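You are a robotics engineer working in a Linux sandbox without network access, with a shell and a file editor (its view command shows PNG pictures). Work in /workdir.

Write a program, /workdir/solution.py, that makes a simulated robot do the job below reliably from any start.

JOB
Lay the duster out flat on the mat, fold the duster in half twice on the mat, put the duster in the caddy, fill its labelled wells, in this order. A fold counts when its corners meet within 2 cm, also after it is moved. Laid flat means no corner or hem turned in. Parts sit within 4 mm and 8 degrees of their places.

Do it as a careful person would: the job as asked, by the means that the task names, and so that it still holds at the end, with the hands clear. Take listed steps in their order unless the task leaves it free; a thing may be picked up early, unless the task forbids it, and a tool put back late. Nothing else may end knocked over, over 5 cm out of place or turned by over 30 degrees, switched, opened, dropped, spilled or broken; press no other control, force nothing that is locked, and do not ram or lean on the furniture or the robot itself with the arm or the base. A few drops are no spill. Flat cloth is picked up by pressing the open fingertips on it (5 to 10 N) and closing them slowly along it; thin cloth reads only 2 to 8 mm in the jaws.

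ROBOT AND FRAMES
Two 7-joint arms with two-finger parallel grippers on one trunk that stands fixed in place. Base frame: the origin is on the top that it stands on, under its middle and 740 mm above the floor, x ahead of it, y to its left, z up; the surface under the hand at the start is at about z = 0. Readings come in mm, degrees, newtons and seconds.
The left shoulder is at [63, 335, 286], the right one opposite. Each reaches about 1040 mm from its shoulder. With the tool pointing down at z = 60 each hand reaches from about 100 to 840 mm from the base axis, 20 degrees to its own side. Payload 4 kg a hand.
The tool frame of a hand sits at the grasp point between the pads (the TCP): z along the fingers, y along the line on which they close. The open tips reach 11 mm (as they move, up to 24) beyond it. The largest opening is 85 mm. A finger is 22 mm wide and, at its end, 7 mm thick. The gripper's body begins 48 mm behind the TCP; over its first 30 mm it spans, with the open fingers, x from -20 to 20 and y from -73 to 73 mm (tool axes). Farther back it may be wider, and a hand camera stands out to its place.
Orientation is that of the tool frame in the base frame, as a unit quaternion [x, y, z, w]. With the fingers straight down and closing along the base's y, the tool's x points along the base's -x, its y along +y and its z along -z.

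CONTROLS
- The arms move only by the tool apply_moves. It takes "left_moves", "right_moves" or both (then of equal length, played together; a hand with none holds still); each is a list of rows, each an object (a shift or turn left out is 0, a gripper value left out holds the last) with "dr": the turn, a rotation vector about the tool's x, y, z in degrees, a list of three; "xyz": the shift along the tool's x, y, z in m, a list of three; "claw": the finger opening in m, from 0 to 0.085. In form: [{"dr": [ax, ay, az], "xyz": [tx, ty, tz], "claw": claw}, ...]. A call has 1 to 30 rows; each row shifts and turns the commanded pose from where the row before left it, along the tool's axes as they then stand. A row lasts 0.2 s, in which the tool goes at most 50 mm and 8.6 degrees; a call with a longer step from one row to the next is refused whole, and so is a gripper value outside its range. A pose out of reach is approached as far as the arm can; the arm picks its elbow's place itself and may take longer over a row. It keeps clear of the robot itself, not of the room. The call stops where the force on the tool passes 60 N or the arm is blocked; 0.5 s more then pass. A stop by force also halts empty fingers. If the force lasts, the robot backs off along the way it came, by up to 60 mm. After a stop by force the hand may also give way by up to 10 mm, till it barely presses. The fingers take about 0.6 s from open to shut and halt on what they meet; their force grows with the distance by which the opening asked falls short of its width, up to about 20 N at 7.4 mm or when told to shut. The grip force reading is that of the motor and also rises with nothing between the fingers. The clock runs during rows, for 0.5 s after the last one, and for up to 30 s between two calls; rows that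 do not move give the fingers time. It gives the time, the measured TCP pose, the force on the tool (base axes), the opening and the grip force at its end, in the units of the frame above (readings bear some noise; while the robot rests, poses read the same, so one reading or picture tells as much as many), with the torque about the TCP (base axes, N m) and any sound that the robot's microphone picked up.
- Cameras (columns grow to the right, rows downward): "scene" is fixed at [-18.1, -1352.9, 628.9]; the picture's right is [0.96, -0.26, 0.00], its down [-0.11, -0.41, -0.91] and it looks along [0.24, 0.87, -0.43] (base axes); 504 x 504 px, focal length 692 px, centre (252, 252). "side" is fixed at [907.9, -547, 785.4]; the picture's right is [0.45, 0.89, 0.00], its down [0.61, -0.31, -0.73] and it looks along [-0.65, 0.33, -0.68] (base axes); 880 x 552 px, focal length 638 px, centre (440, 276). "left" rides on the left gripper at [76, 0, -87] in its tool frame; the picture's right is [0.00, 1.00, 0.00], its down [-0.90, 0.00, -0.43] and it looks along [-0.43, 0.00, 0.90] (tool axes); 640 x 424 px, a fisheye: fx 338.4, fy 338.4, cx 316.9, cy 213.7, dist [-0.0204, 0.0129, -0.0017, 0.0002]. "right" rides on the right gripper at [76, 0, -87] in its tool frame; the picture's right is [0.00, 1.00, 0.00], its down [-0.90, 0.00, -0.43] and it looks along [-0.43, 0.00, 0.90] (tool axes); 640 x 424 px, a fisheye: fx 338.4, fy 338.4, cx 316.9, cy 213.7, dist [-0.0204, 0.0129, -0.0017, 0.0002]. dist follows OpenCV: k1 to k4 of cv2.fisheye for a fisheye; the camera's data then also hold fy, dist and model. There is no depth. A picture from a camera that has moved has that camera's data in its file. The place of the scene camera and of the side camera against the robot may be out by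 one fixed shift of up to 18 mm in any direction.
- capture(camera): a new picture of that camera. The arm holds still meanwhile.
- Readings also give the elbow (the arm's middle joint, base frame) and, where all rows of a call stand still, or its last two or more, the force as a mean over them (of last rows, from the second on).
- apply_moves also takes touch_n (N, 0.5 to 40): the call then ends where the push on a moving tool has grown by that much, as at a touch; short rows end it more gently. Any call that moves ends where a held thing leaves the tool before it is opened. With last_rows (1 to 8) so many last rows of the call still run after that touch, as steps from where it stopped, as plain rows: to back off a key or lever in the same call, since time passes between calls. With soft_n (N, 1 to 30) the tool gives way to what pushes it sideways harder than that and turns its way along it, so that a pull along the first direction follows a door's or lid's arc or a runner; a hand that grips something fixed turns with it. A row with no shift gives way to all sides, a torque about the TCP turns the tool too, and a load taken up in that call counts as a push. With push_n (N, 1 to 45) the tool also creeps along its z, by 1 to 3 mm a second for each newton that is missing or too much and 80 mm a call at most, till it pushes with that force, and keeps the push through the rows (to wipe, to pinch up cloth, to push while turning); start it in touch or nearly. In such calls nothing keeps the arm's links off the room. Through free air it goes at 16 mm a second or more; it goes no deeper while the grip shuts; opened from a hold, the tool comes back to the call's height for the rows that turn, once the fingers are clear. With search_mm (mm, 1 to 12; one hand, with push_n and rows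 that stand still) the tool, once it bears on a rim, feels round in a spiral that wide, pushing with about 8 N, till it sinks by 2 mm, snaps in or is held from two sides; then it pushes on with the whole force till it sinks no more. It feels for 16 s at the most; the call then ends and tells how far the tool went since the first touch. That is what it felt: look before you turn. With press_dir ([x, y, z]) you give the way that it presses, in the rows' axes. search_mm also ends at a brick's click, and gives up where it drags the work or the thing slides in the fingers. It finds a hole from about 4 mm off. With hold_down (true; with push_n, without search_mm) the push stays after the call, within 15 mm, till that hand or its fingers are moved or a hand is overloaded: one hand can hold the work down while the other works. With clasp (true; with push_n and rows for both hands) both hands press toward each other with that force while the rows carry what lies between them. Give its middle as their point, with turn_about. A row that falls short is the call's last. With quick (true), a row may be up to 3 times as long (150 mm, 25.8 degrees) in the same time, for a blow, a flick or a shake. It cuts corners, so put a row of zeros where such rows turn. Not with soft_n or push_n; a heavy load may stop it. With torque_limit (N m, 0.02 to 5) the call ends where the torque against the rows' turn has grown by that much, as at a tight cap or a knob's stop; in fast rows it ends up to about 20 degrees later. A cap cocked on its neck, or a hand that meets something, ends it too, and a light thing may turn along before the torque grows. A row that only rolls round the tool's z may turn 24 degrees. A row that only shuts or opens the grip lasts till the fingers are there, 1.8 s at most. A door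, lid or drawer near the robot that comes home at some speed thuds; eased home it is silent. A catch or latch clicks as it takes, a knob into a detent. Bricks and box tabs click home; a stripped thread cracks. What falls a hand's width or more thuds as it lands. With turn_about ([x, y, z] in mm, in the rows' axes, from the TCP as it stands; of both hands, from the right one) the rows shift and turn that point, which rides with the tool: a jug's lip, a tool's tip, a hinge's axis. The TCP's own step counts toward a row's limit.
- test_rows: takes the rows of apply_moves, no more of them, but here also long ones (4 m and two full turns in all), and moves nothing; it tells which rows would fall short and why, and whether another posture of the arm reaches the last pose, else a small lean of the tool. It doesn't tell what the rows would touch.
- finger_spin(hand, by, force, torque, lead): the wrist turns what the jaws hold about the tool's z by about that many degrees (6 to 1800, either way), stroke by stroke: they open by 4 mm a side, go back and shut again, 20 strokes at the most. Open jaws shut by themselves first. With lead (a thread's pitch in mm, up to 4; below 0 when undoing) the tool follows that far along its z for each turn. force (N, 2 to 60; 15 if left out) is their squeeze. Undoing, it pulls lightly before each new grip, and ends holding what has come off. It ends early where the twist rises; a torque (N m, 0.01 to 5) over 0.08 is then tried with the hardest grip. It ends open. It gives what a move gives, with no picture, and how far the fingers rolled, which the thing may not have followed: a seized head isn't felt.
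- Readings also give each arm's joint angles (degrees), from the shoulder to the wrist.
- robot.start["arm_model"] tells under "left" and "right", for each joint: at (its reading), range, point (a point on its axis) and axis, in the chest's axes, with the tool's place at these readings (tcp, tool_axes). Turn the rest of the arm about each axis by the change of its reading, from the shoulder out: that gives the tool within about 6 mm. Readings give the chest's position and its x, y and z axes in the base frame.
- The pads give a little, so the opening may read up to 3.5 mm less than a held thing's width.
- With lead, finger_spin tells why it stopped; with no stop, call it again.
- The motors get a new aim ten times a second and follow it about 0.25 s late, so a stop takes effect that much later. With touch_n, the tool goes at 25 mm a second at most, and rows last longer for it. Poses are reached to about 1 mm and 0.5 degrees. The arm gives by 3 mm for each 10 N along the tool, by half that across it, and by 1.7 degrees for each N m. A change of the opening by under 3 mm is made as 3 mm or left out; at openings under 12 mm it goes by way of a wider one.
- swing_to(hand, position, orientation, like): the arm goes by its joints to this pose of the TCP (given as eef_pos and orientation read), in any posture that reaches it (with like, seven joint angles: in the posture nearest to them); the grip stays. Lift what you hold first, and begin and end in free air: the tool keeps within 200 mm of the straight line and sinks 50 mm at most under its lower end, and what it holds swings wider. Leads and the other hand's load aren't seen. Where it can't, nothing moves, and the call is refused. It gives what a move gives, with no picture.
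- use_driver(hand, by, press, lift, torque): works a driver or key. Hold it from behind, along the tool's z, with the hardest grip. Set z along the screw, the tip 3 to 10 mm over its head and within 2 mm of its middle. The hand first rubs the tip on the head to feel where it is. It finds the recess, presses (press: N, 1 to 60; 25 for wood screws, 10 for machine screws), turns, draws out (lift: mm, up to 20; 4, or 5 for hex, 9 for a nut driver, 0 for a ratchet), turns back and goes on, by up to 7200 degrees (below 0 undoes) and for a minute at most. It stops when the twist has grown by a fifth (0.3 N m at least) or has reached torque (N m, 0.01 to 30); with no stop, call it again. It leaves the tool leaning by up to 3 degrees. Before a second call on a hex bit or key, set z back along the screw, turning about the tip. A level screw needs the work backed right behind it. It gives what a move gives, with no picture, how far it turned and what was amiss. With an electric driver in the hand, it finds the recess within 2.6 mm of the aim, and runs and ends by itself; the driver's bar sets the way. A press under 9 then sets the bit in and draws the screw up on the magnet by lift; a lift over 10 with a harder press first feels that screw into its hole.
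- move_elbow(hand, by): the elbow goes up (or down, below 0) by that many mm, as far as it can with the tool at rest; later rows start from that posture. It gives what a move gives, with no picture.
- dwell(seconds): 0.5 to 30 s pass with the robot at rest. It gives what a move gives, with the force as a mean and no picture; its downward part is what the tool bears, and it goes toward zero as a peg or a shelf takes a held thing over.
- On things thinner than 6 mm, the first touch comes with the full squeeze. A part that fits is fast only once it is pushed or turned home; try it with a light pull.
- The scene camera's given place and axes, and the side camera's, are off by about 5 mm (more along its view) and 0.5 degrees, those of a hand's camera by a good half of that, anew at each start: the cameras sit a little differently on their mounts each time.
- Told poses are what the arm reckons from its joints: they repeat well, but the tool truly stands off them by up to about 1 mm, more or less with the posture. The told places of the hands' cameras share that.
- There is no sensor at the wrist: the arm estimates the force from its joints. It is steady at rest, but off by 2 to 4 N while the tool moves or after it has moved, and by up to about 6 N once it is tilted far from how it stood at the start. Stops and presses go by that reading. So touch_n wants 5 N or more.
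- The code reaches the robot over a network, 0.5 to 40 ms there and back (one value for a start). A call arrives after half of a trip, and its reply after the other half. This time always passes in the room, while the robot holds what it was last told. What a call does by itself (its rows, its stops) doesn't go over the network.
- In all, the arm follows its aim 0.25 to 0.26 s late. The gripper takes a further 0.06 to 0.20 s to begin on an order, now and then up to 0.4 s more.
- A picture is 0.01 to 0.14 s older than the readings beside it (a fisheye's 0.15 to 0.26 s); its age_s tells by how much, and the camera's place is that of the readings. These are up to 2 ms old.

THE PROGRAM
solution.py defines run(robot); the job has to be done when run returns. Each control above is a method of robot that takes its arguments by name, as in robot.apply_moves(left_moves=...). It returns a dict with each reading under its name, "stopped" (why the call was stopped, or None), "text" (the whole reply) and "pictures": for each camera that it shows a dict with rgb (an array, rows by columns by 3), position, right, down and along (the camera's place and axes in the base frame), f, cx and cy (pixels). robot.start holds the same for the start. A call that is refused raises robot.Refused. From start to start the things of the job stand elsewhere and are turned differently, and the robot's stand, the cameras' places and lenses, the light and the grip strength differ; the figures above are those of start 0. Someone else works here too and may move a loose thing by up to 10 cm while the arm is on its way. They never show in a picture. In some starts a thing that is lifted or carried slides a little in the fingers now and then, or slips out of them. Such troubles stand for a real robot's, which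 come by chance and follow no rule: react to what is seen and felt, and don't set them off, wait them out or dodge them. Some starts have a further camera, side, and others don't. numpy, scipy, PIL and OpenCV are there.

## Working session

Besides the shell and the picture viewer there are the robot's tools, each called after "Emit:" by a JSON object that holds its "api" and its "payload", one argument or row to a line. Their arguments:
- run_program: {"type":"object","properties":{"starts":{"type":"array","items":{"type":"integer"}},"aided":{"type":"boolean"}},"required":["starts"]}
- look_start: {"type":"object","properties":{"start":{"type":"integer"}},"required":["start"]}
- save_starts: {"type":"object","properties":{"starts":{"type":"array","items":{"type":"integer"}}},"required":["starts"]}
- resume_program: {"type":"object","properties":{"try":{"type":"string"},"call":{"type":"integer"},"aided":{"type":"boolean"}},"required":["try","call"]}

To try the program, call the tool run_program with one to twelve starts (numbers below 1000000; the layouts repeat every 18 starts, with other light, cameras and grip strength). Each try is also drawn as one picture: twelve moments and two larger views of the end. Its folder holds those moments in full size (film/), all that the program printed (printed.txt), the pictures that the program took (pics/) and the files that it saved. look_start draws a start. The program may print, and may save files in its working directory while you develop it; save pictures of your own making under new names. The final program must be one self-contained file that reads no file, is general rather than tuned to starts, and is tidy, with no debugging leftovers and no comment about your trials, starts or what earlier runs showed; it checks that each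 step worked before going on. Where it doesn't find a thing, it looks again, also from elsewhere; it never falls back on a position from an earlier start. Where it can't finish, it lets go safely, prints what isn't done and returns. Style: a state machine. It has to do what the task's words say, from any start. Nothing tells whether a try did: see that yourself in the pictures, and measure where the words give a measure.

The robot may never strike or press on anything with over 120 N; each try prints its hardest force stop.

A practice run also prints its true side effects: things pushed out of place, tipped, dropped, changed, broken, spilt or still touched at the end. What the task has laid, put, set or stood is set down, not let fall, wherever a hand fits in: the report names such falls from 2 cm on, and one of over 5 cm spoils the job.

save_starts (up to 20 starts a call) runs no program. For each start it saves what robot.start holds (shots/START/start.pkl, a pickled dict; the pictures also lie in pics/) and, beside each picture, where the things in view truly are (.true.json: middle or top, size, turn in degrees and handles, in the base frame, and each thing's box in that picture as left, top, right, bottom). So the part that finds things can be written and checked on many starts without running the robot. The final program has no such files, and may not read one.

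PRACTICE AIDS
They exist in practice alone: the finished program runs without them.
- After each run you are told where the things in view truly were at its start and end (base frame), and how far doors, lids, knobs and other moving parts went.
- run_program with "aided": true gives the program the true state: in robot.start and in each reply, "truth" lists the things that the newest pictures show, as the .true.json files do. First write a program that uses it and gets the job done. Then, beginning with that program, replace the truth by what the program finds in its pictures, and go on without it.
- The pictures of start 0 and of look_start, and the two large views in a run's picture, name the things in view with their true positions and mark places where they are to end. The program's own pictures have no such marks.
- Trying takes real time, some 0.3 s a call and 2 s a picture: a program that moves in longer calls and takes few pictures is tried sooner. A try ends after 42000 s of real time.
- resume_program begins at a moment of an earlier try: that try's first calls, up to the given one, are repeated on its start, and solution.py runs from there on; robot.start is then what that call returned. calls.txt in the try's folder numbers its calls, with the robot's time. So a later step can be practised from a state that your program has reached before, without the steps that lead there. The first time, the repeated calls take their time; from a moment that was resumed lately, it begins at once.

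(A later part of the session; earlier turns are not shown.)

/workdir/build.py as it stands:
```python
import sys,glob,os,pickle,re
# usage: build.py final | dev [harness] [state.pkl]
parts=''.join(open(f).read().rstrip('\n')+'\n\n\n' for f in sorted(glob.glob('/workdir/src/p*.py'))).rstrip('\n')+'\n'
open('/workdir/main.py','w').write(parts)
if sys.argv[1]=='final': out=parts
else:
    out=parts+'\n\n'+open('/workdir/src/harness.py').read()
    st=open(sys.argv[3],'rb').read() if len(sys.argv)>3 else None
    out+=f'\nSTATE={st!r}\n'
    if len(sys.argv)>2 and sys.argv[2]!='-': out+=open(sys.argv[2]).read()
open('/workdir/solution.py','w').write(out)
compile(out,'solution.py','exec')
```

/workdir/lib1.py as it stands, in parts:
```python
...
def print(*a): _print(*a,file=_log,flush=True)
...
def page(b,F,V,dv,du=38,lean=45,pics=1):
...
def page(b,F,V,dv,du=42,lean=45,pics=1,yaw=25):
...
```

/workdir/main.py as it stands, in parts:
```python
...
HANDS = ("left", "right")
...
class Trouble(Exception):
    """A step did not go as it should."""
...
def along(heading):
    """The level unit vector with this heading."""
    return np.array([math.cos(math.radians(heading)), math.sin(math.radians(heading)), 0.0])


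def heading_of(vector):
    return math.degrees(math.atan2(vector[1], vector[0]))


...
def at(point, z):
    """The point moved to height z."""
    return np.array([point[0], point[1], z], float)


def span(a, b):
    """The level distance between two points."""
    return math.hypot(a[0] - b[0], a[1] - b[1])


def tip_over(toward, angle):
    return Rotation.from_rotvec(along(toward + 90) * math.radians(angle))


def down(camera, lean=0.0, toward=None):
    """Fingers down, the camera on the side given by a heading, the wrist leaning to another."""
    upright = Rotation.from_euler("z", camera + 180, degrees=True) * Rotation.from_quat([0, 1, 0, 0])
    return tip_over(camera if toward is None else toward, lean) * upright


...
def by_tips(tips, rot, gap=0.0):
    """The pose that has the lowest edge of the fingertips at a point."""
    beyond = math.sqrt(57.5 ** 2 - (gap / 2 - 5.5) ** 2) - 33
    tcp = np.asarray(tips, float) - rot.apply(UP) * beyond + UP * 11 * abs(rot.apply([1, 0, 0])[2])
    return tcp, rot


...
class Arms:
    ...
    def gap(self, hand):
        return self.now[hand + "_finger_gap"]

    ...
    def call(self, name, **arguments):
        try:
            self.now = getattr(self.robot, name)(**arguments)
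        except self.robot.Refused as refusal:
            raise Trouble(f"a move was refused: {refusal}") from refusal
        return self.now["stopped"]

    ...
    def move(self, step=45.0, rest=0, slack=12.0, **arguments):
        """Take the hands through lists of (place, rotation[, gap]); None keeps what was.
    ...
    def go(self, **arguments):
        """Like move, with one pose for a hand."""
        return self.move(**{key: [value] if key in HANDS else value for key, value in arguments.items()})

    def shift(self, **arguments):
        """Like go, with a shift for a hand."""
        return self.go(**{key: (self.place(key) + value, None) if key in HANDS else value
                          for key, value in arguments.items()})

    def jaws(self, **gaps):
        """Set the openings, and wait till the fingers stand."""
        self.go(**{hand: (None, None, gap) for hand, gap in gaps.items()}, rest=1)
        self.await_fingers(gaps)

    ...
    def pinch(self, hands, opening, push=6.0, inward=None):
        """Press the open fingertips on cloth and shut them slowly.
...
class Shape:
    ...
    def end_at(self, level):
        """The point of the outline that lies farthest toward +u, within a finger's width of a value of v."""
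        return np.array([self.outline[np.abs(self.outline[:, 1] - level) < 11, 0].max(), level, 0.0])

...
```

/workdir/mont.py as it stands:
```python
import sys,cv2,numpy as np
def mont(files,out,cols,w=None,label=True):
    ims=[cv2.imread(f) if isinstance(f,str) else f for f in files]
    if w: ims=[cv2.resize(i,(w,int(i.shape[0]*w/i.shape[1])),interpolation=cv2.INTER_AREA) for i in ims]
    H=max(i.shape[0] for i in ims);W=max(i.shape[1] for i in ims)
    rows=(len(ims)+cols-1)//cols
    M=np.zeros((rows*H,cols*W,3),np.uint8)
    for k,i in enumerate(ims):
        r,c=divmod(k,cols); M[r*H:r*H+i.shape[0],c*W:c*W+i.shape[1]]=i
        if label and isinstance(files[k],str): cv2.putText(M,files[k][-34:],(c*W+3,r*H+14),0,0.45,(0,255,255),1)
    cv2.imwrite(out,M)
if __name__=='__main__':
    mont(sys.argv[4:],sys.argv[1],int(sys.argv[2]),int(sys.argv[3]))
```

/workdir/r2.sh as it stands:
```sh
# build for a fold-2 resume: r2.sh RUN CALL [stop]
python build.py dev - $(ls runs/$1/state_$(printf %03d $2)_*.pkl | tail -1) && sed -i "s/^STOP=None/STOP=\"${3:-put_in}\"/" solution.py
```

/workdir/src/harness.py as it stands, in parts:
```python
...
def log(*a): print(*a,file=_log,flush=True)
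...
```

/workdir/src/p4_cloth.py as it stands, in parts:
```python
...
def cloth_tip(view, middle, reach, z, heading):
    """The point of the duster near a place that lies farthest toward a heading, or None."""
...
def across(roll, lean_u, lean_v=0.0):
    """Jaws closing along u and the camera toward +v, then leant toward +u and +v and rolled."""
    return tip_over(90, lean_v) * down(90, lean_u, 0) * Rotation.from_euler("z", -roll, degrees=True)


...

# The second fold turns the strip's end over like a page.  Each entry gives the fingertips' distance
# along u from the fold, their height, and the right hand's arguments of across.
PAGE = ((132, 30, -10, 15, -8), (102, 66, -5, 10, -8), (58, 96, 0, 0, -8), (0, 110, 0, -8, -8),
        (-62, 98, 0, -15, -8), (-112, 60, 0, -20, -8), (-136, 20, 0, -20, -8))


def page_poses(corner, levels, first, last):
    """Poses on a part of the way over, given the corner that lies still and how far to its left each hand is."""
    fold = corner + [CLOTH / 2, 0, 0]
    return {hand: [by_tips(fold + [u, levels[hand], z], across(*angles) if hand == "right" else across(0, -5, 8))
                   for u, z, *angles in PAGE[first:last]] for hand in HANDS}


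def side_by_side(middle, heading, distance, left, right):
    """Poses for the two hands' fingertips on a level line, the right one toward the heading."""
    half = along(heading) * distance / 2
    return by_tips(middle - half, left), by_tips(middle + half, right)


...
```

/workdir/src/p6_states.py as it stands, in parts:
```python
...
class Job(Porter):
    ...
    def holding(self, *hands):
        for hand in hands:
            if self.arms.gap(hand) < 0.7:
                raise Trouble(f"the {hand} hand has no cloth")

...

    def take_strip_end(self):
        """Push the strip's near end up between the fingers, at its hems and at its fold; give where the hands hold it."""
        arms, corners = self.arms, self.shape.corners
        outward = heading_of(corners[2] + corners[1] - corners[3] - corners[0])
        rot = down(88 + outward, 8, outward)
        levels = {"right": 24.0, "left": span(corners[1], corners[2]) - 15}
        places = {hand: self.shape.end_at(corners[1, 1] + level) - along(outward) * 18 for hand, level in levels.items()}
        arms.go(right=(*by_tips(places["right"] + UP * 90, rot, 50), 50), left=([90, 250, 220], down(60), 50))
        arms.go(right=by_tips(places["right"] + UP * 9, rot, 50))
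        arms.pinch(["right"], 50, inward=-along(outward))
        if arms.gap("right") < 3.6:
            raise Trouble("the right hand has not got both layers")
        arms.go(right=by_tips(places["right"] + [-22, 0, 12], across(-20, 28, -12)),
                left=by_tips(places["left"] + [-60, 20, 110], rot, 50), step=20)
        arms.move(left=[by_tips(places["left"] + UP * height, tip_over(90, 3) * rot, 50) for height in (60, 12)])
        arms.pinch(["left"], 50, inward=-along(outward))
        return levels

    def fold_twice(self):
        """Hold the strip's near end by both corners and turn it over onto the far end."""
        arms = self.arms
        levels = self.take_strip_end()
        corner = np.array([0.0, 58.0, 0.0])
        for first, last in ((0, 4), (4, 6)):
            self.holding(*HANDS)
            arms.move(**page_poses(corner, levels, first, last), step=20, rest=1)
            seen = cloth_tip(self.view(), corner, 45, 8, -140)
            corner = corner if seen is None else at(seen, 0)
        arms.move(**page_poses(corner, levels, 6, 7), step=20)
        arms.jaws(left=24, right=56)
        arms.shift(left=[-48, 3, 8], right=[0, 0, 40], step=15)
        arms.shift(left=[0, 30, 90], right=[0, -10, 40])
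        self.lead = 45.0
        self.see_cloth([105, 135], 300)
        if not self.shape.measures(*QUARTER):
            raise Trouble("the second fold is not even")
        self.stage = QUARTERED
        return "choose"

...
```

```bash
cd /workdir && r=$(ls runs | tail -1); grep -v -E 'joints allow|true' runs/$r/log.txt | sed -E 's/ +/ /g; s/\[ /[/g; s/, /,/g; s/J=\[[^]]*\]//; s/ open.*//' | cut -c1-140; python mont.py a.png 3 560 $(ls runs/$r/pics/*_right.png | tail -3)
```

```text
== fold_twice after call 100 rt=1 cpu=0
#101 t=194.7 ap l [88.9 248.5 219. ] F=[-1.8 -0.3 -1. ] gap=50.6  
#101 t=194.7 ap r [246.8 66.8 110.1] F=[0.1 0. 0.7] gap=50.6  
 own [[-104,46,6],[256,44,2],[262,54,1],[-96,54,3]] D 366/366
#102 t=195.6 ap r [247.7 65.5 29.5] F=[1. -0.3 0.7] gap=50.6  
#103 t=198.7 ap r [223.2 66.8 27.4] F=[2.3 -0.2 5.7] gap=3.2  
 own [[-103,45,6],[221,46,33],[221,55,3],[-95,53,3]] D 325/326
!! TROUBLE the right hand has not got both layers
== recover after call 103 rt=13 cpu=0
#104 t=200.4 ap l [88.5 248.3 219.2] F=[-2.2 0.4 -1.6] gap=73.3  
#104 t=200.4 ap r [223.2 66.6 27.6] F=[1.6 0.2 -0.7] gap=25.3  
 own [[-103,45,6],[235,42,30],[226,53,3],[-95,53,3]] D 338/339
#105 t=202.2 ap l [88.5 248.3 219.1] F=[-2.2 0.2 -1.6] gap=73.3  
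#105 t=202.2 ap r [222.7 65.2 183.4] F=[-0.5 0.4 0.3] gap=25.3  
 own [[-103,45,6],[247,40,9],[252,50,1],[-95,53,3]] D 356/356
== end rt=22ls: cannot access 'runs/115_start11/pics/*_right.png': No such file or directory
Traceback (most recent call last):
  File "/workdir/mont.py", line 13, in <module>
    mont(sys.argv[4:],sys.argv[1],int(sys.argv[2]),int(sys.argv[3]))
    ~~~~^^^^^^^^^^^^^^^^^^^^^^^^^^^^^^^^^^^^^^^^^^^^^^^^^^^^^^^^^^^^
  File "/workdir/mont.py", line 5, in mont
    H=max(i.shape[0] for i in ims);W=max(i.shape[1] for i in ims)
ValueError: max() iterable argument is empty
```

View /workdir/a.png

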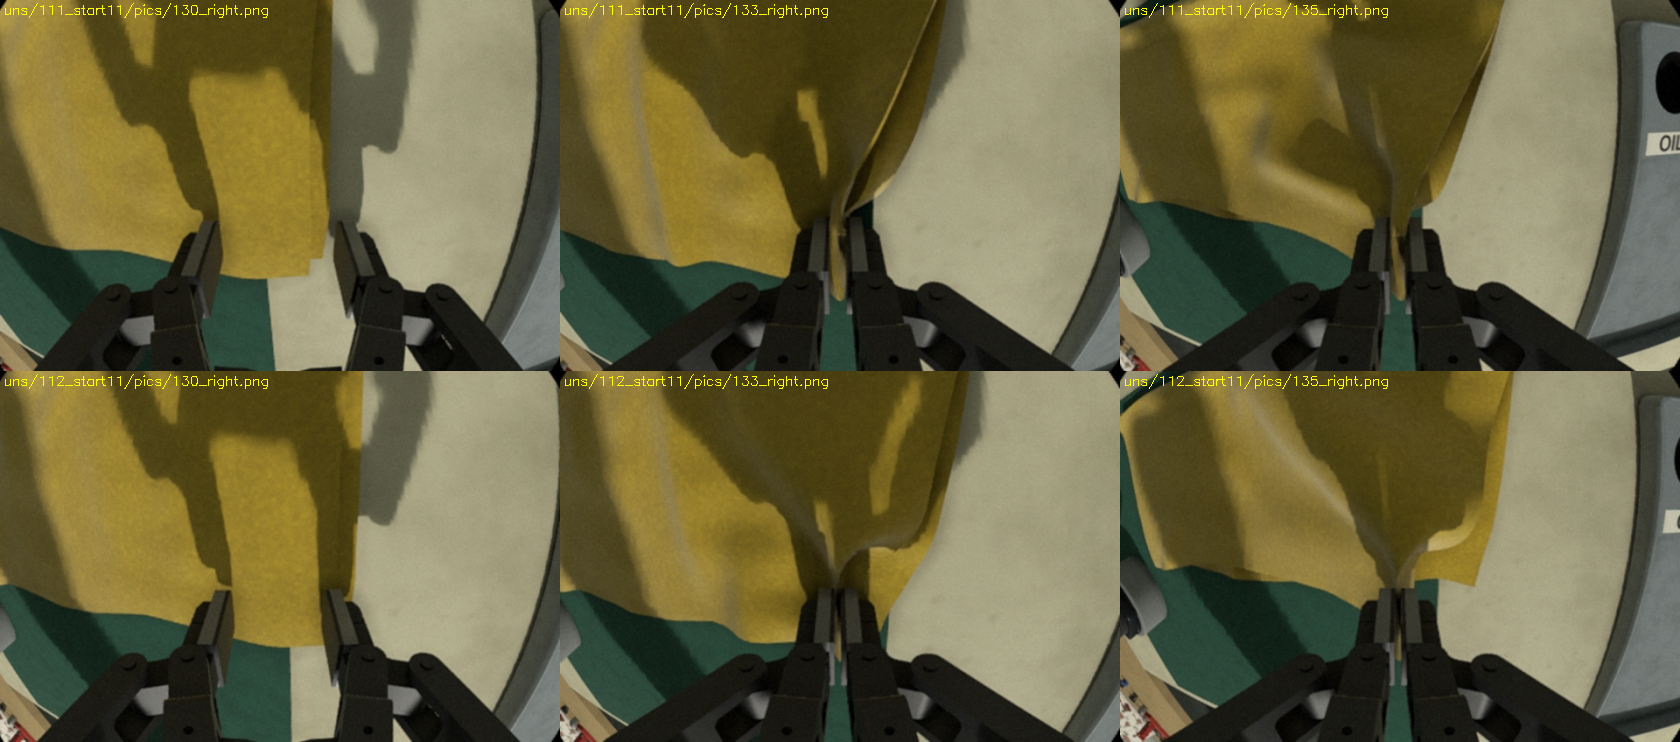

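```bash
cd /workdir && sed -i 's/if arms.gap("right") < 3.6:/if arms.gap("right") < 2.8:/' src/p6_states.py && sh r2.sh 099_start11 100; cat > lg.sh <<'E'
r=${1:-$(ls runs | tail -1)}; grep -v -E 'joints allow|true' runs/$r/log.txt | sed -E 's/ +/ /g; s/\[ /[/g; s/, /,/g; s/J=\[[^]]*\]//; s/ open.*//' | cut -c1-140
E
```

```text
(no output)
```

Emit:
{"api": "resume_program", "payload": {
  "try": "099_start11",
  "call": 100,
  "aided": true
}}

```text
start 11: the program ran to its end; ended at 224 s after 19 calls; force stops 0; side effects: none; picture: runs/116_start11/film.png
truly, at the start (base frame, mm): duster middle [464.0, -454.0, 17.0], its own corners [[320.0, -486.0, 12.0], [483.0, -606.0, 5.0], [583.0, -480.0, 5.0], [428.0, -313.0, 5.0]], 35% lying open; mat top [110.0, -103.0, 2.0], turned 45.0 degrees; caddy top [461.0, -454.0, 4.0], turned 52.0 degrees; caddy middle [485.0, -423.0, 13.0], turned -38.0 degrees; tool oil dropper middle [174.0, -433.0, 54.0], turned -163.0 degrees; polish tin middle [370.0, -238.0, 23.0], turned 126.0 degrees; grease stick middle [277.0, -375.0, 40.0], turned 76.0 degrees; round brush middle [311.0, -289.0, 53.0], turned -53.0 degrees; deep twenty-four socket middle [584.0, -682.0, 33.0], turned -57.0 degrees; short thirty-two socket middle [524.0, -744.0, 19.0], turned 151.0 degrees; spark plug socket middle [641.0, -624.0, 32.0], turned -66.0 degrees; tall socket extension middle [638.0, -740.0, 63.0], turned -75.0 degrees; deep eighteen socket middle [576.0, -797.0, 33.0], turned 165.0 degrees; deep twenty-seven socket middle [698.0, -679.0, 33.0], turned -60.0 degrees; drive adaptor middle [705.0, -565.0, 20.0], turned -58.0 degrees; short twenty-four socket middle [756.0, -619.0, 19.0], turned 175.0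 degrees
truly, at the end (base frame, mm): duster middle [239.0, -75.0, 7.0], its own corners [[112.0, -83.0, 5.0], [127.0, -106.0, 22.0], [137.0, -99.0, 26.0], [122.0, -78.0, 3.0]], 27% lying open; mat top [110.0, -103.0, 2.0], turned 45.0 degrees; caddy top [461.0, -453.0, 4.0], turned 52.0 degrees; caddy middle [484.0, -422.0, 13.0], turned -38.0 degrees; tool oil dropper middle [578.0, -127.0, 54.0], turned 167.0 degrees; polish tin middle [729.0, -316.0, 23.0], turned 126.0 degrees; grease stick middle [628.0, -179.0, 40.0], turned 17.0 degrees; round brush middle [682.0, -231.0, 53.0], turned -55.0 degrees
The job is done.
```

```bash
cd /workdir && r=$(ls runs | tail -1); sh lg.sh; python mont.py a.png 3 560 $(ls runs/$r/pics/*_right.png | tail -3)
```

```text
== fold_twice after call 100 rt=1 cpu=0
#101 t=194.7 ap l [88.6 249.1 218.5] F=[-2.1 -0.6 -0.7] gap=50.6  
#101 t=194.7 ap r [246.9 66.8 110.5] F=[0.1 0.1 0.7] gap=50.6  
 own [[-104,46,6],[256,44,2],[262,54,1],[-96,54,3]] D 366/366
#102 t=195.6 ap r [247.9 65.3 29.8] F=[1. -0.1 0.6] gap=50.6  
#103 t=198.7 ap r [224. 66.9 27.2] F=[3. -0.3 5.5] gap=6.7  
 own [[-103,45,6],[223,47,7],[223,55,3],[-96,54,3]] D 327/327
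#104 t=201.0 ap l [197.1 229.4 131.4] F=[-2. -2. 0.6] gap=50.6  
#104 t=201.0 ap r [232.8 61.1 30.7] F=[0.8 1.8 0.4] gap=6.1  
 own [[-103,45,6],[220,46,12],[219,54,8],[-96,54,3]] D 323/323
#105 t=202.3 ap l [257.2 210.1 34.5] F=[-0.4 0.1 -2.5] gap=50.6  
#106 t=205.4 ap l [237.2 210. 26.4] F=[6.9 0.3 5.7] gap=3.5  
 own [[-103,45,6],[219,45,12],[219,54,8],[-96,54,3]] D 323/323
#107 t=209.2 ap l [173.2 226.9 129.6] F=[0.2 -0.6 -0.6] gap=3.2  
#107 t=209.2 ap r [174.3 77.7 136.1] F=[0.4 0.4 0. ] gap=5.8  
 own [[-12,15,5],[179,62,115],[179,70,110],[-8,26,3]] D 199/225
#108 capture right own [[-12,15,5],[179,62,115],[179,70,110],[-8,26,3]] D 199/225
 cloth_tip [-6.5 18.6 8. ]
#109 t=211.7 ap l [56.4 187.7 85.6] F=[1.7 -2. -1.4] gap=3.2  
#109 t=211.7 ap r [49.9 38.1 83.1] F=[0.3 -0.7 0.5] gap=5.8  
 own [[-12,15,5],[58,21,63],[59,30,57],[-8,26,3]] D 73/91
#110 capture right own [[-12,15,5],[58,21,63],[59,30,57],[-8,26,3]] D 73/91
 cloth_tip [-6. 17. 8.]
#111 t=212.9 ap l [34.6 186.7 45.2] F=[1.3 -0.2 0. ] gap=3.2  
#111 t=212.9 ap r [27.6 37.1 44.8] F=[-0.1 -0.6 1.2] gap=5.8  
 own [[-13,16,6],[35,20,24],[37,29,19],[-9,26,3]] D 52/54
#112 t=214.2 ap l [34.6 186.7 45.1] F=[1.3 -0.1 -0.1] gap=24.3  
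#112 t=214.2 ap r [27.6 37.2 44.7] F=[0.1 -0.8 0.9] gap=56.3  
 own [[-13,16,5],[21,13,29],[25,28,35],[-9,26,3]] D 40/50
#113 t=215.5 ap l [-13.4 190.1 53.2] F=[0.4 -0.8 -2.8] gap=24.3  
#113 t=215.5 ap r [27.4 37.5 84.6] F=[-1. -0.3 -0.5] gap=56.3  
 own [[-13,16,5],[14,10,22],[16,22,26],[-9,26,3]] D 30/36
#114 t=216.6 ap l [-13.2 219.7 143.7] F=[0.6 -1.8 -1.5] gap=24.3  
#114 t=216.6 ap r [27.2 27.8 125.1] F=[-1.2 -0.1 0. ] gap=56.3  
#115 t=219.8 ap l [-71.8 269.1 299.5] F=[0.5 1.2 -0.1] gap=85.1  
#115 t=219.8 ap r [102.7 78.6 198.4] F=[-0.2 0.1 0. ] gap=85.1  
#116 capture right own [[-13,16,5],[14,10,22],[16,22,26],[-9,26,3]] D 30/36
#117 t=222.5 sw r [103.1 79.3 198.9] F=[0.4 0.4 0.6] gap=85.1  
 cloth [[-8,17],[177,30],[149,216],[-24,194]] sides [185.5 187.8 173.9 177.7] area 0.256 blunt [37. 15. 13.6 12.8]
== put_in after call 117 rt=87 cpu=1
#118 t=223.5 ap l [-71.8 268.9 299.4] F=[0.5 1.3 -0.1] gap=85.1  
#118 t=223.5 ap r [103. 79.4 199. ] F=[0.2 0.4 0.7] gap=85.1  
#119 t=224.2 ap l [-71.8 268.9 299.4] F=[0.5 1.3 -0.1] gap=85.1  
#119 t=224.2 ap r [103.1 79.3 199. ] F=[0.2 0.4 0.7] gap=85.1  
== end rt=88
```

View /workdir/a.png

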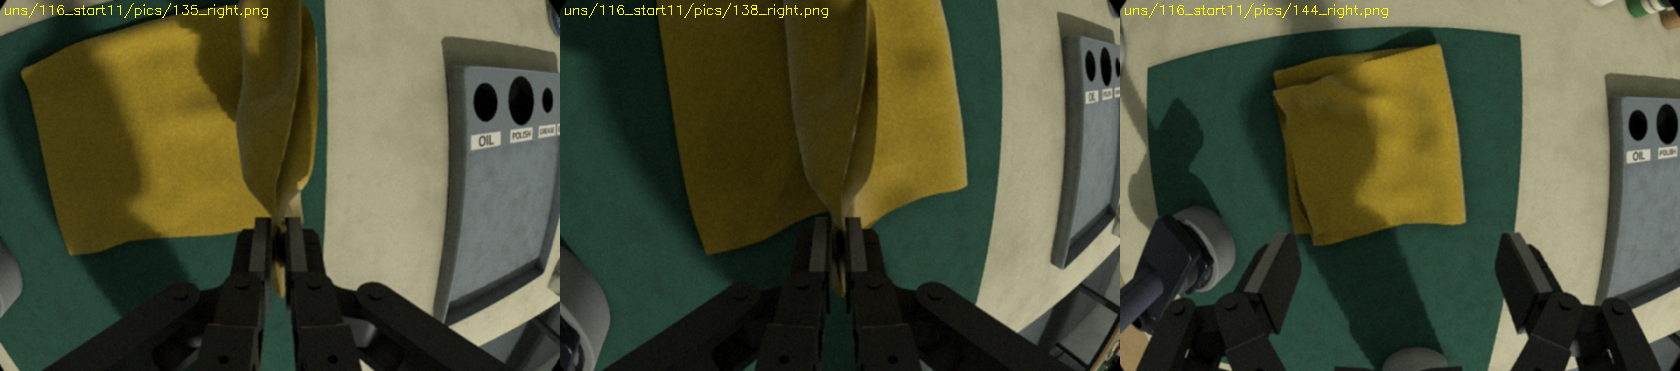

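```bash
cd /workdir && python - <<'E'
s=open('src/p4_cloth.py').read()
a=s.index('# The second fold turns'); b=s.index('def side_by_side')
s=s[:a]+'''# The second fold turns the strip's end over like a page.  Each entry gives the fingertips' distance
# from the end that lies still, their height, and the right hand's arguments of across.
PAGE = ((312, 38, -10, 15, -6), (282, 68, -5, 10, -6), (238, 96, 0, 0, -6), (180, 110, 0, -8, -6),
        (118, 98, 0, -12, -6), (64, 60, 0, -12, -5), (38, 20, 0, -10, -5))


def page_poses(corner, heading, levels, first, last):
    """Poses on a part of the way over, given the still end's corner and heading and the hands' distances along it."""
    return {hand: [by_tips(at(corner + along(heading) * levels[hand] + along(heading - 90) * out, z),
                           across(*angles) if hand == "right" else across(0, -7, 10))
                   for out, z, *angles in PAGE[first:last]] for hand in HANDS}


'''+s[b:]
open('src/p4_cloth.py','w').write(s)
s=open('src/p6_states.py').read()
s=s.replace('''        arms.pinch(["left"], 50, inward=-along(outward))
        return levels
''','''        arms.pinch(["left"], 50, inward=-along(outward))
        return levels, heading_of(places["left"] - places["right"])
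''')
a=s.index('        levels = self.take_strip_end()'); b=s.index('        self.lead = 45.0')
s=s[:a]+'''        levels, heading = self.take_strip_end()
        corner = np.array([20.0, self.shape.corners[0, 1] + 4, 0.0])
        self.holding(*HANDS)
        poses = page_poses(corner, 90, levels, 0, 4)
        poses["left"][0] = poses["left"][0][0] + [150 * along(heading)[0], 0, 0], poses["left"][0][1]
        arms.move(**poses, step=20, rest=1)
        self.holding(*HANDS)
        view = self.view()
        corner, other = (cloth_tip(view, corner + [0, v, 0], 50, 5, side) for v, side in ((0, -135), (175, 135)))
        if corner is None or other is None:
            raise Trouble("the strip's far end was not found")
        heading = heading_of(other - corner)
        arms.move(**page_poses(corner, heading, levels, 4, 7), step=20)
        arms.jaws(left=24, right=24)
        arms.go(**{hand: by_tips(corner + along(heading) * levels[hand] + [-14, 0, 20], across(0, 0, lean), 24)
                   for hand, lean in zip(HANDS, (10, -5))}, step=15)
        arms.shift(left=[0, 30, 90], right=[15, 0, 70])
'''+s[b:]
open('src/p6_states.py','w').write(s)
E
sh r2.sh 099_start11 100
```

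```text
(no output)
```

Emit:
{"api": "resume_program", "payload": {
  "try": "099_start11",
  "call": 100,
  "aided": true
}}

```text
start 11: the program ran to its end; ended at 221 s after 16 calls; force stops 0; side effects: none; picture: runs/117_start11/film.png
truly, at the start (base frame, mm): duster middle [464.0, -454.0, 17.0], its own corners [[320.0, -486.0, 12.0], [483.0, -606.0, 5.0], [583.0, -480.0, 5.0], [428.0, -313.0, 5.0]], 35% lying open; mat top [110.0, -103.0, 2.0], turned 45.0 degrees; caddy top [461.0, -454.0, 4.0], turned 52.0 degrees; caddy middle [485.0, -423.0, 13.0], turned -38.0 degrees; tool oil dropper middle [174.0, -433.0, 54.0], turned -163.0 degrees; polish tin middle [370.0, -238.0, 23.0], turned 126.0 degrees; grease stick middle [277.0, -375.0, 40.0], turned 76.0 degrees; round brush middle [311.0, -289.0, 53.0], turned -53.0 degrees; deep twenty-four socket middle [584.0, -682.0, 33.0], turned -57.0 degrees; short thirty-two socket middle [524.0, -744.0, 19.0], turned 151.0 degrees; spark plug socket middle [641.0, -624.0, 32.0], turned -66.0 degrees; tall socket extension middle [638.0, -740.0, 63.0], turned -75.0 degrees; deep eighteen socket middle [576.0, -797.0, 33.0], turned 165.0 degrees; deep twenty-seven socket middle [698.0, -679.0, 33.0], turned -60.0 degrees; drive adaptor middle [705.0, -565.0, 20.0], turned -58.0 degrees; short twenty-four socket middle [756.0, -619.0, 19.0], turned 175.0 degrees
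truly, at the end (base frame, mm): duster middle [255.0, -81.0, 9.0], its own corners [[134.0, -90.0, 5.0], [136.0, -97.0, 20.0], [153.0, -92.0, 24.0], [145.0, -88.0, 3.0]], 26% lying open; mat top [110.0, -103.0, 2.0], turned 45.0 degrees; caddy top [461.0, -453.0, 4.0], turned 52.0 degrees; caddy middle [484.0, -422.0, 13.0], turned -38.0 degrees; tool oil dropper middle [578.0, -127.0, 54.0], turned 167.0 degrees; polish tin middle [729.0, -316.0, 23.0], turned 126.0 degrees; grease stick middle [628.0, -179.0, 40.0], turned 17.0 degrees; round brush middle [682.0, -231.0, 53.0], turned -55.0 degrees
The job is done.
```

```bash
cd /workdir && sh r2.sh 099_start9 107
```

```text
(no output)
```

Emit:
{"api": "resume_program", "payload": {
  "try": "099_start9",
  "call": 107,
  "aided": true
}}

```text
start 9: the program ran to its end; ended at 238 s after 8 calls; force stops 0; side effects: none; picture: runs/118_start9/film.png
truly, at the start (base frame, mm): duster middle [409.0, -511.0, 17.0], its own corners [[263.0, -524.0, 12.0], [407.0, -664.0, 5.0], [523.0, -552.0, 5.0], [393.0, -367.0, 5.0]], 35% lying open; mat top [110.0, -103.0, 2.0], turned 45.0 degrees; caddy top [407.0, -510.0, 4.0], turned 45.0 degrees; caddy middle [434.0, -483.0, 13.0], turned -45.0 degrees; tool oil dropper middle [206.0, -420.0, 54.0], turned -105.0 degrees; polish tin middle [362.0, -257.0, 23.0], turned 96.0 degrees; grease stick middle [258.0, -356.0, 40.0], turned -135.0 degrees; round brush middle [316.0, -374.0, 53.0], turned -57.0 degrees; short thirty-two socket middle [524.0, -744.0, 19.0], turned 151.0 degrees; deep twenty-four socket middle [584.0, -682.0, 33.0], turned -57.0 degrees; spark plug socket middle [641.0, -624.0, 32.0], turned -66.0 degrees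; tall socket extension middle [638.0, -740.0, 63.0], turned -75.0 degrees; deep eighteen socket middle [576.0, -797.0, 33.0], turned 165.0 degrees; deep twenty-seven socket middle [698.0, -679.0, 33.0], turned -60.0 degrees; drive adaptor middle [705.0, -565.0, 20.0], turned -58.0 degrees; short twenty-four socket middle [756.0, -619.0, 19.0], turned 175.0 degrees
truly, at the end (base frame, mm): duster middle [263.0, -72.0, 4.0], its own corners [[71.0, 1.0, 5.0], [317.0, -255.0, 4.0], [322.0, -248.0, 1.0], [82.0, 0.0, 3.0]], 51% lying open; mat top [110.0, -103.0, 2.0], turned 45.0 degrees; caddy top [407.0, -510.0, 4.0], turned 44.0 degrees; caddy middle [434.0, -483.0, 13.0], turned -46.0 degrees; tool oil dropper middle [596.0, -142.0, 54.0], turned -149.0 degrees; polish tin middle [716.0, -329.0, 23.0], turned 96.0 degrees; grease stick middle [647.0, -195.0, 40.0], turned 135.0 degrees; round brush middle [698.0, -245.0, 53.0], turned -57.0 degrees
fold_twice: the left hand has no cloth
The job is done.
```

```bash
cd /workdir && for r in $(ls runs | tail -2); do sh lg.sh $r | grep -v -E ' ap l |^==' | sed -n '3,24p'; echo; done; python mont.py a.png 2 640 $(for r in $(ls runs | tail -2); do ls runs/$r/pics/*_right.png | tail -2; done)
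```

```text
#102 t=195.6 ap r [247.9 65.3 29.8] F=[1. -0.1 0.6] gap=50.6  
#103 t=198.7 ap r [224. 66.9 27.2] F=[3. -0.3 5.5] gap=6.7  
 own [[-103,45,6],[223,47,7],[223,55,3],[-96,54,3]] D 327/327
#104 t=200.9 ap r [232.1 61.6 31.2] F=[1.1 1.6 0.8] gap=6.1  
 own [[-103,45,6],[219,47,12],[218,54,8],[-96,54,3]] D 322/322
 own [[-103,45,6],[218,46,12],[218,54,8],[-96,54,3]] D 322/322
 own [[-104,46,6],[218,46,12],[218,54,8],[-96,54,3]] D 323/323
#107 t=209.3 ap r [194.9 69.4 135.2] F=[0.6 0.6 0.2] gap=5.8  
 own [[8,27,5],[199,52,114],[199,61,109],[15,36,3]] D 194/221
#108 capture right own [[8,27,5],[199,52,114],[199,61,109],[15,36,3]] D 194/221
 cloth_tip [12. 27.2 5. ]
 cloth_tip [2.9 205.7 5. ]
#109 t=212.1 ap r [41.4 48.9 45. ] F=[0.2 0.5 1.1] gap=5.8  
 own [[8,27,6],[46,32,24],[47,40,19],[14,35,3]] D 40/42
#110 t=213.4 ap r [41.4 49.2 45.1] F=[0.3 0.4 0.9] gap=23.7  
 own [[8,27,6],[45,27,35],[52,44,25],[14,35,3]] D 47/51
#111 t=214.7 ap r [-5.8 49.1 49.5] F=[-0.6 0.3 0. ] gap=23.7  
 own [[8,26,5],[14,23,20],[22,39,24],[14,35,3]] D 19/27
#112 t=215.9 ap r [9.2 48.4 120.1] F=[-1.4 0.8 -0.6] gap=23.7  
 own [[8,26,5],[14,23,20],[23,38,24],[14,35,3]] D 19/27
#113 t=219.0 ap r [103.2 79.5 197.2] F=[-0.2 -0.5 0.1] gap=85.1  
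#114 capture right own [[8,26,5],[14,23,20],[23,38,24],[14,35,3]] D 19/27

#109 t=224.9 ap r [251.2 72.8 30.9] F=[-1.1 1.6 -1.1] gap=50.4  
#110 t=228.0 ap r [227.6 73.6 27.3] F=[0.7 0.4 6.6] gap=7.2  
 own [[-101,45,5],[235,49,5],[228,54,3],[-93,53,3]] D 336/336
#111 t=230.1 ap r [237. 68.4 30.8] F=[0.4 3.1 -1.5] gap=6.8  
 own [[-101,45,5],[228,46,7],[222,54,8],[-93,53,3]] D 330/330
 own [[-101,45,5],[228,47,7],[221,53,8],[-93,53,3]] D 329/329
 own [[-101,46,5],[228,47,7],[221,53,8],[-93,53,3]] D 329/329
!! TROUBLE the left hand has no cloth
#114 t=236.4 ap r [237.4 68.3 30.5] F=[-0.8 1.4 -0.2] gap=29.2  
 own [[-101,46,5],[238,43,6],[234,50,5],[-93,53,3]] D 339/339
#115 t=238.3 ap r [237.1 66.8 185. ] F=[-0.6 2.7 -1.1] gap=28.8  
 own [[-101,46,5],[254,39,4],[252,47,1],[-93,53,3]] D 355/355
ls: cannot access 'runs/118_start9/pics/*_right.png': No such file or directory
```

View /workdir/a.png

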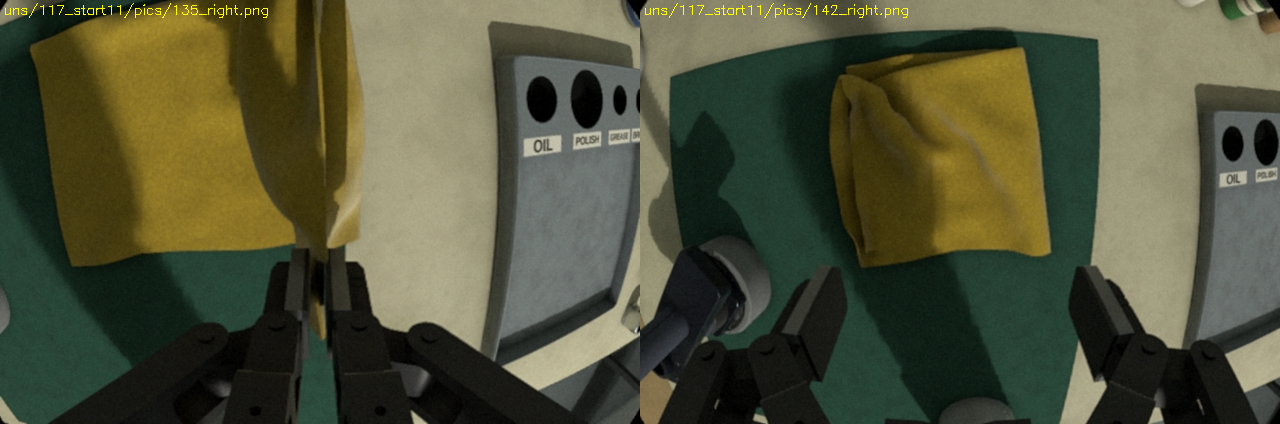

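```bash
cd /workdir && sh lg.sh 118_start9 | grep ' ap l' | head -5; grep -o 'top [0-9.]*' runs/117_start11/log.txt | tr '\n' ' '; echo; for r in 099_start8 099_start3 099_start10; do echo $r; awk '/== fold_once/{p=1} p&&/own \[\[/{sub(/.*own /,""); gsub(/, /,","); print}' runs/$r/log.txt | uniq | sed -n '1p;7,9p;$p'; done; python - <<'E'
import re
# corner heights after pinches: spread -> flat
for r in ['099_start3','099_start8','099_start9','099_start10','099_start11']:
    L=open(f'runs/{r}/log.txt').read(); i=L.find('== smooth'); j=L.find('== fold_once')
    print(r,[[c[2] for c in eval(o)] for o in re.findall(r'capture right own (\[\[.*?\]\])',L[:j])][-4:])
E
```

```text
#108 t=223.8 ap l [88.4 251.4 219.8] F=[-1.3 2.1 0.5] gap=50.4  
#111 t=230.1 ap l [196.9 231.2 130.7] F=[0.9 0.9 0.7] gap=50.4  
#112 t=231.6 ap l [255.5 213.4 32.9] F=[-0.6 0.6 -1.1] gap=50.4  
#113 t=234.7 ap l [234.3 212.8 26.1] F=[6.6 0.6 5.5] gap=0.0  
#114 t=236.4 ap l [234.3 212.8 26. ] F=[0.8 1.8 0.7] gap=22.0  
top 17.0 top 20.0 top 30.0 top 30.0 top 31.0 top 132.0 top 132.0 top 42.0 top 43.0 top 48.0 top 48.0 top 48.0 
099_start8
[[-99,-117,3],[260,-116,1],[258,210,1],[-101,203,7]] D 484/484 open 0.92 top 19.0
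[[-80,49,4],[247,129,3],[239,139,4],[-76,58,3]] D 337/337 open 0.42 top 132.0
[[-71,47,4],[264,115,13],[236,122,15],[-67,56,3]] D 341/342 open 0.4 top 132.0
[[21,46,4],[344,63,70],[329,77,53],[24,55,3]] D 324/331 open 0.43 top 79.0
[[364,-25,7],[364,-28,8],[369,-37,22],[368,-30,5]] D 13/20 open 0.26 top 34.0
099_start3
[[-105,-110,3],[257,-118,1],[264,209,1],[-96,202,15]] D 487/487 open 0.93 top 18.0
[[-75,42,5],[270,112,6],[277,115,1],[-69,51,3]] D 359/359 open 0.44 top 128.0
[[-71,41,5],[276,105,12],[279,107,7],[-66,50,3]] D 356/356 open 0.42 top 128.0
[[-1,59,5],[334,68,57],[336,63,55],[5,69,3]] D 337/341 open 0.46 top 71.0
[[420,-17,6],[423,-10,7],[427,-17,10],[421,-24,5]] D 14/14 open 0.26 top 36.0
099_start10
[[-96,-116,3],[265,-112,1],[265,207,1],[-95,202,6]] D 485/485 open 0.91 top 25.0
[[-64,40,4],[279,110,9],[287,112,12],[-59,49,3]] D 359/359 open 0.42 top 128.0
[[-2,63,4],[334,70,55],[342,67,58],[5,70,3]] D 344/348 open 0.47 top 67.0
[[-3,66,4],[211,64,136],[210,63,146],[5,73,3]] D 214/256 open 0.32 top 152.0
[[390,127,6],[394,120,8],[402,119,10],[391,118,5]] D 14/15 open 0.26 top 28.0
099_start3 [[3, 3, 1, 3], [3, 1, 1, 3], [3, 1, 1, 7], [3, 1, 1, 15]]
099_start8 [[3, 1, 1, 4], [3, 1, 3, 3], [3, 1, 1, 4], [3, 1, 1, 6]]
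099_start9 [[12, 5, 5, 5], [3, 3, 1, 5], [3, 2, 1, 6], [3, 1, 1, 5]]
099_start10 [[12, 5, 5, 5], [3, 2, 1, 3], [3, 1, 1, 3], [3, 1, 1, 6]]
099_start11 [[12, 5, 5, 5], [3, 3, 1, 3], [3, 3, 1, 3], [3, 1, 1, 4]]
```

```bash
cd /workdir && python - <<'E'
s=open('src/p6_states.py').read()
a=s.index('    def take_strip_end'); b=s.index('    def fold_twice')
s=s[:a]+'''    def take_strip_end(self):
        """Push the strip's near end up between the fingers, at its hems and at its fold; give where the hands hold it."""
        arms, corners = self.arms, self.shape.corners
        outward = heading_of(corners[2] + corners[1] - corners[3] - corners[0])
        levels = {"left": span(corners[1], corners[2]) - 10, "right": 24.0}
        places = {hand: self.shape.end_at(corners[1, 1] + level) - along(outward) * 17 for hand, level in levels.items()}
        rots = {hand: tip_over(90, lean) * down(88 + outward, 8, outward) for hand, lean in zip(HANDS, (5, -1))}

        def over(hand, height, aside=0):
            return *by_tips(places[hand] + [0, aside, height], rots[hand], 48), 48

        arms.move(left=[([90, 250, 220], down(60), 48), over("left", 100, 15), over("left", 40), over("left", 9)],
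                  right=[over("right", 120), over("right", 100), over("right", 40), over("right", 9)])
        arms.pinch(HANDS, 48, inward=-along(outward))
        if arms.gap("right") < 2.8:
            raise Trouble("the right hand has not got both layers")
        return levels, heading_of(places["left"] - places["right"])

'''+s[b:]
s=s.replace('''        arms.shift(left=[0, 30, 90], right=[15, 0, 70])
''','''        arms.shift(left=[0, 0, 30], right=[15, 0, 30])
        log("PAT")
        arms.move(**{hand: [(*by_tips(corner + along(heading) * levels[hand] + [12, 0, z], across(0, 0, lean)), 0) for z in (50, 14)]
                   for hand, lean in zip(HANDS, (10, -5))}, step=15)
        arms.call("apply_moves", left_moves=[{}] * 3, right_moves=[{}] * 3, push_n=5)
        arms.shift(left=[0, 30, 90], right=[15, 0, 70])
''')
open('src/p6_states.py','w').write(s)
E
sh r2.sh 099_start11 100
```

```text
(no output)
```

Emit:
{"api": "resume_program", "payload": {
  "try": "099_start11",
  "call": 100,
  "aided": true
}}

```text
start 11: the program ran to its end; ended at 219 s after 15 calls; force stops 0; side effects: none; picture: runs/119_start11/film.png
truly, at the start (base frame, mm): duster middle [464.0, -454.0, 17.0], its own corners [[320.0, -486.0, 12.0], [483.0, -606.0, 5.0], [583.0, -480.0, 5.0], [428.0, -313.0, 5.0]], 35% lying open; mat top [110.0, -103.0, 2.0], turned 45.0 degrees; caddy top [461.0, -454.0, 4.0], turned 52.0 degrees; caddy middle [485.0, -423.0, 13.0], turned -38.0 degrees; tool oil dropper middle [174.0, -433.0, 54.0], turned -163.0 degrees; polish tin middle [370.0, -238.0, 23.0], turned 126.0 degrees; grease stick middle [277.0, -375.0, 40.0], turned 76.0 degrees; round brush middle [311.0, -289.0, 53.0], turned -53.0 degrees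; deep twenty-four socket middle [584.0, -682.0, 33.0], turned -57.0 degrees; short thirty-two socket middle [524.0, -744.0, 19.0], turned 151.0 degrees; spark plug socket middle [641.0, -624.0, 32.0], turned -66.0 degrees; tall socket extension middle [638.0, -740.0, 63.0], turned -75.0 degrees; deep eighteen socket middle [576.0, -797.0, 33.0], turned 165.0 degrees; deep twenty-seven socket middle [698.0, -679.0, 33.0], turned -60.0 degrees; drive adaptor middle [705.0, -565.0, 20.0], turned -58.0 degrees; short twenty-four socket middle [756.0, -619.0, 19.0], turned 175.0 degrees
truly, at the end (base frame, mm): duster middle [259.0, -81.0, 7.0], its own corners [[132.0, -79.0, 4.0], [135.0, -75.0, 7.0], [153.0, -86.0, 24.0], [143.0, -77.0, 3.0]], 27% lying open; mat top [110.0, -103.0, 2.0], turned 45.0 degrees; caddy top [461.0, -453.0, 4.0], turned 52.0 degrees; caddy middle [484.0, -422.0, 13.0], turned -38.0 degrees; tool oil dropper middle [578.0, -127.0, 54.0], turned 167.0 degrees; polish tin middle [729.0, -316.0, 23.0], turned 126.0 degrees; grease stick middle [628.0, -179.0, 40.0], turned 17.0 degrees; round brush middle [682.0, -231.0, 53.0], turned -55.0 degrees
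The job is done.
```

```bash
cd /workdir && sh r2.sh 099_start9 107
```

```text
(no output)
```

Emit:
{"api": "resume_program", "payload": {
  "try": "099_start9",
  "call": 107,
  "aided": true
}}

```text
start 9: the program ran to its end; ended at 248 s after 15 calls; force stops 0; side effects: none; picture: runs/120_start9/film.png
truly, at the start (base frame, mm): duster middle [409.0, -511.0, 17.0], its own corners [[263.0, -524.0, 12.0], [407.0, -664.0, 5.0], [523.0, -552.0, 5.0], [393.0, -367.0, 5.0]], 35% lying open; mat top [110.0, -103.0, 2.0], turned 45.0 degrees; caddy top [407.0, -510.0, 4.0], turned 45.0 degrees; caddy middle [434.0, -483.0, 13.0], turned -45.0 degrees; tool oil dropper middle [206.0, -420.0, 54.0], turned -105.0 degrees; polish tin middle [362.0, -257.0, 23.0], turned 96.0 degrees; grease stick middle [258.0, -356.0, 40.0], turned -135.0 degrees; round brush middle [316.0, -374.0, 53.0], turned -57.0 degrees; short thirty-two socket middle [524.0, -744.0, 19.0], turned 151.0 degrees; deep twenty-four socket middle [584.0, -682.0, 33.0], turned -57.0 degrees; spark plug socket middle [641.0, -624.0, 32.0], turned -66.0 degrees; tall socket extension middle [638.0, -740.0, 63.0], turned -75.0 degrees; deep eighteen socket middle [576.0, -797.0, 33.0], turned 165.0 degrees; deep twenty-seven socket middle [698.0, -679.0, 33.0], turned -60.0 degrees; drive adaptor middle [705.0, -565.0, 20.0], turned -58.0 degrees; short twenty-four socket middle [756.0, -619.0, 19.0], turned 175.0 degrees
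truly, at the end (base frame, mm): duster middle [247.0, -81.0, 8.0], its own corners [[122.0, -89.0, 5.0], [130.0, -96.0, 23.0], [142.0, -94.0, 20.0], [132.0, -84.0, 3.0]], 26% lying open; mat top [110.0, -103.0, 2.0], turned 45.0 degrees; caddy top [407.0, -510.0, 4.0], turned 44.0 degrees; caddy middle [434.0, -483.0, 13.0], turned -46.0 degrees; tool oil dropper middle [596.0, -142.0, 54.0], turned -149.0 degrees; polish tin middle [716.0, -329.0, 23.0], turned 96.0 degrees; grease stick middle [647.0, -195.0, 40.0], turned 135.0 degrees; round brush middle [698.0, -245.0, 53.0], turned -57.0 degrees
The job is done.
```

```bash
cd /workdir && cat > l2.sh <<'E'
# compact fold-2 trace: corners, top, gaps
for r in "$@"; do echo "--- $r"; awk '/== fold_twice/{p=1} /== (put_in|recover|end)/{if(p)exit} p{ if($0~/ ap l /){l=$0; sub(/.*gap=/,"",l); sub(/ .*/,"",l)} if($0~/ ap r /){r=$0; sub(/.*ap r /,"",r); g=r; sub(/ F=.*/,"",r); sub(/.*gap=/,"",g); sub(/ .*/,"",g)} if($0~/own \[\[/&&$0!~/capture/){o=$0; sub(/.*own /,"",o); sub(/ open [0-9.]*/,"",o); print " " o " L" l " R" g " " r} if($0~/PAT|^!!|cloth_tip|cloth \[/)print }' runs/$r/log.txt | sed -E 's/, /,/g; s/ +/ /g; s/\[ /[/g'; done
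E
sh l2.sh $(ls runs | tail -2); python mont.py a.png 2 640 $(for r in $(ls runs | tail -2); do ls runs/$r/pics/*_right.png | tail -2; done)
```

```text
--- 119_start11
 [[-104,46,6],[256,44,2],[262,54,1],[-96,54,3]] D 366/366 top 17.0 L48.3 R48.3 [247.2 65.8 29.3]
 [[-103,45,6],[224,49,34],[221,54,3],[-96,54,3]] D 327/329 top 34.0 L6.4 R3.2 [224.4 66.4 27.4]
 [[7,30,5],[191,54,137],[197,59,108],[11,40,3]] D 192/228 top 137.0 L6.1 R3.2 [192.8 68.9 133. ]
 cloth_tip [8.5 30.7 5. ]
 cloth_tip [0.8 209.2 5. ]
 [[-1,33,5],[35,38,48],[42,43,19],[4,42,3]] D 44/57 top 48.0 L6.1 R3.2 [37.9 53.3 43.9]
 [[-1,33,5],[27,48,51],[50,49,27],[5,42,3]] D 54/58 top 51.0 L24.0 R24.0 [38.3 53. 44.6]
 [[-1,33,5],[-2,37,9],[20,44,27],[5,42,3]] D 24/33 top 27.0 L24.0 R24.0 [-9.1 51.5 50.4]
 [[-1,33,5],[-2,37,9],[20,44,27],[5,42,3]] D 24/33 top 31.0 L24.0 R24.0 [6.3 51.4 81.1]
PAT
 [[-1,33,6],[-2,37,7],[21,43,18],[5,42,3]] D 24/27 top 22.0 L0.0 R0.0 [16.8 51.8 43.4]
 [[-1,33,6],[-1,37,8],[21,45,16],[5,42,3]] D 25/27 top 22.0 L0.0 R0.0 [16.1 52.5 41.8]
 [[-1,33,4],[-2,37,7],[18,42,24],[5,42,3]] D 22/30 top 25.0 L0.0 R0.0 [31.8 51.6 111.1]
 cloth [[3,34],[187,27],[183,213],[1,215]] sides [184.5 185.7 182.3 181. ] area 0.253 blunt [15.6 14.1 15.6 15.6]
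--- 120_start9
 [[-101,45,5],[260,45,2],[268,53,1],[-93,53,3]] D 369/369 top 17.0 L48.4 R48.4 [251.9 72.3 29. ]
 [[-101,45,5],[235,51,4],[235,59,1],[-93,53,3]] D 336/336 top 27.0 L1.6 R8.0 [234.4 73.8 27.1]
 [[-2,19,4],[196,49,110],[195,58,107],[2,30,3]] D 201/227 top 129.0 L1.6 R6.0 [190.8 69.9 134.1]
 cloth_tip [2.2 20.9 5. ]
 cloth_tip [-11.1 197.3 5. ]
 [[-3,20,4],[38,24,21],[38,34,18],[1,30,3]] D 43/46 top 40.0 L1.6 R6.0 [32.2 45.5 44.4]
 [[-2,19,5],[47,29,35],[46,35,27],[1,30,3]] D 51/59 top 37.0 L24.4 R24.0 [32.2 45.5 44.4]
 [[-2,19,5],[10,20,24],[16,29,23],[1,30,3]] D 21/28 top 49.0 L24.4 R24.0 [-15.1 43.6 50.2]
PAT
 [[-2,19,5],[11,19,21],[18,29,19],[1,30,3]] D 22/26 top 35.0 L0.0 R0.0 [11.3 42.4 43.9]
 [[1,17,5],[11,20,20],[17,30,16],[4,28,3]] D 20/23 top 35.0 L0.0 R0.0 [11.5 42.4 40.9]
 [[-1,18,5],[9,19,23],[16,29,20],[2,29,3]] D 21/25 top 42.0 L0.0 R0.0 [26. 42.6 111.1]
 cloth [[5,12],[184,25],[159,211],[-7,195]] sides [179.2 187.1 166.9 183.5] area 0.252 blunt [18.4 16.9 14.2 18.4]
```

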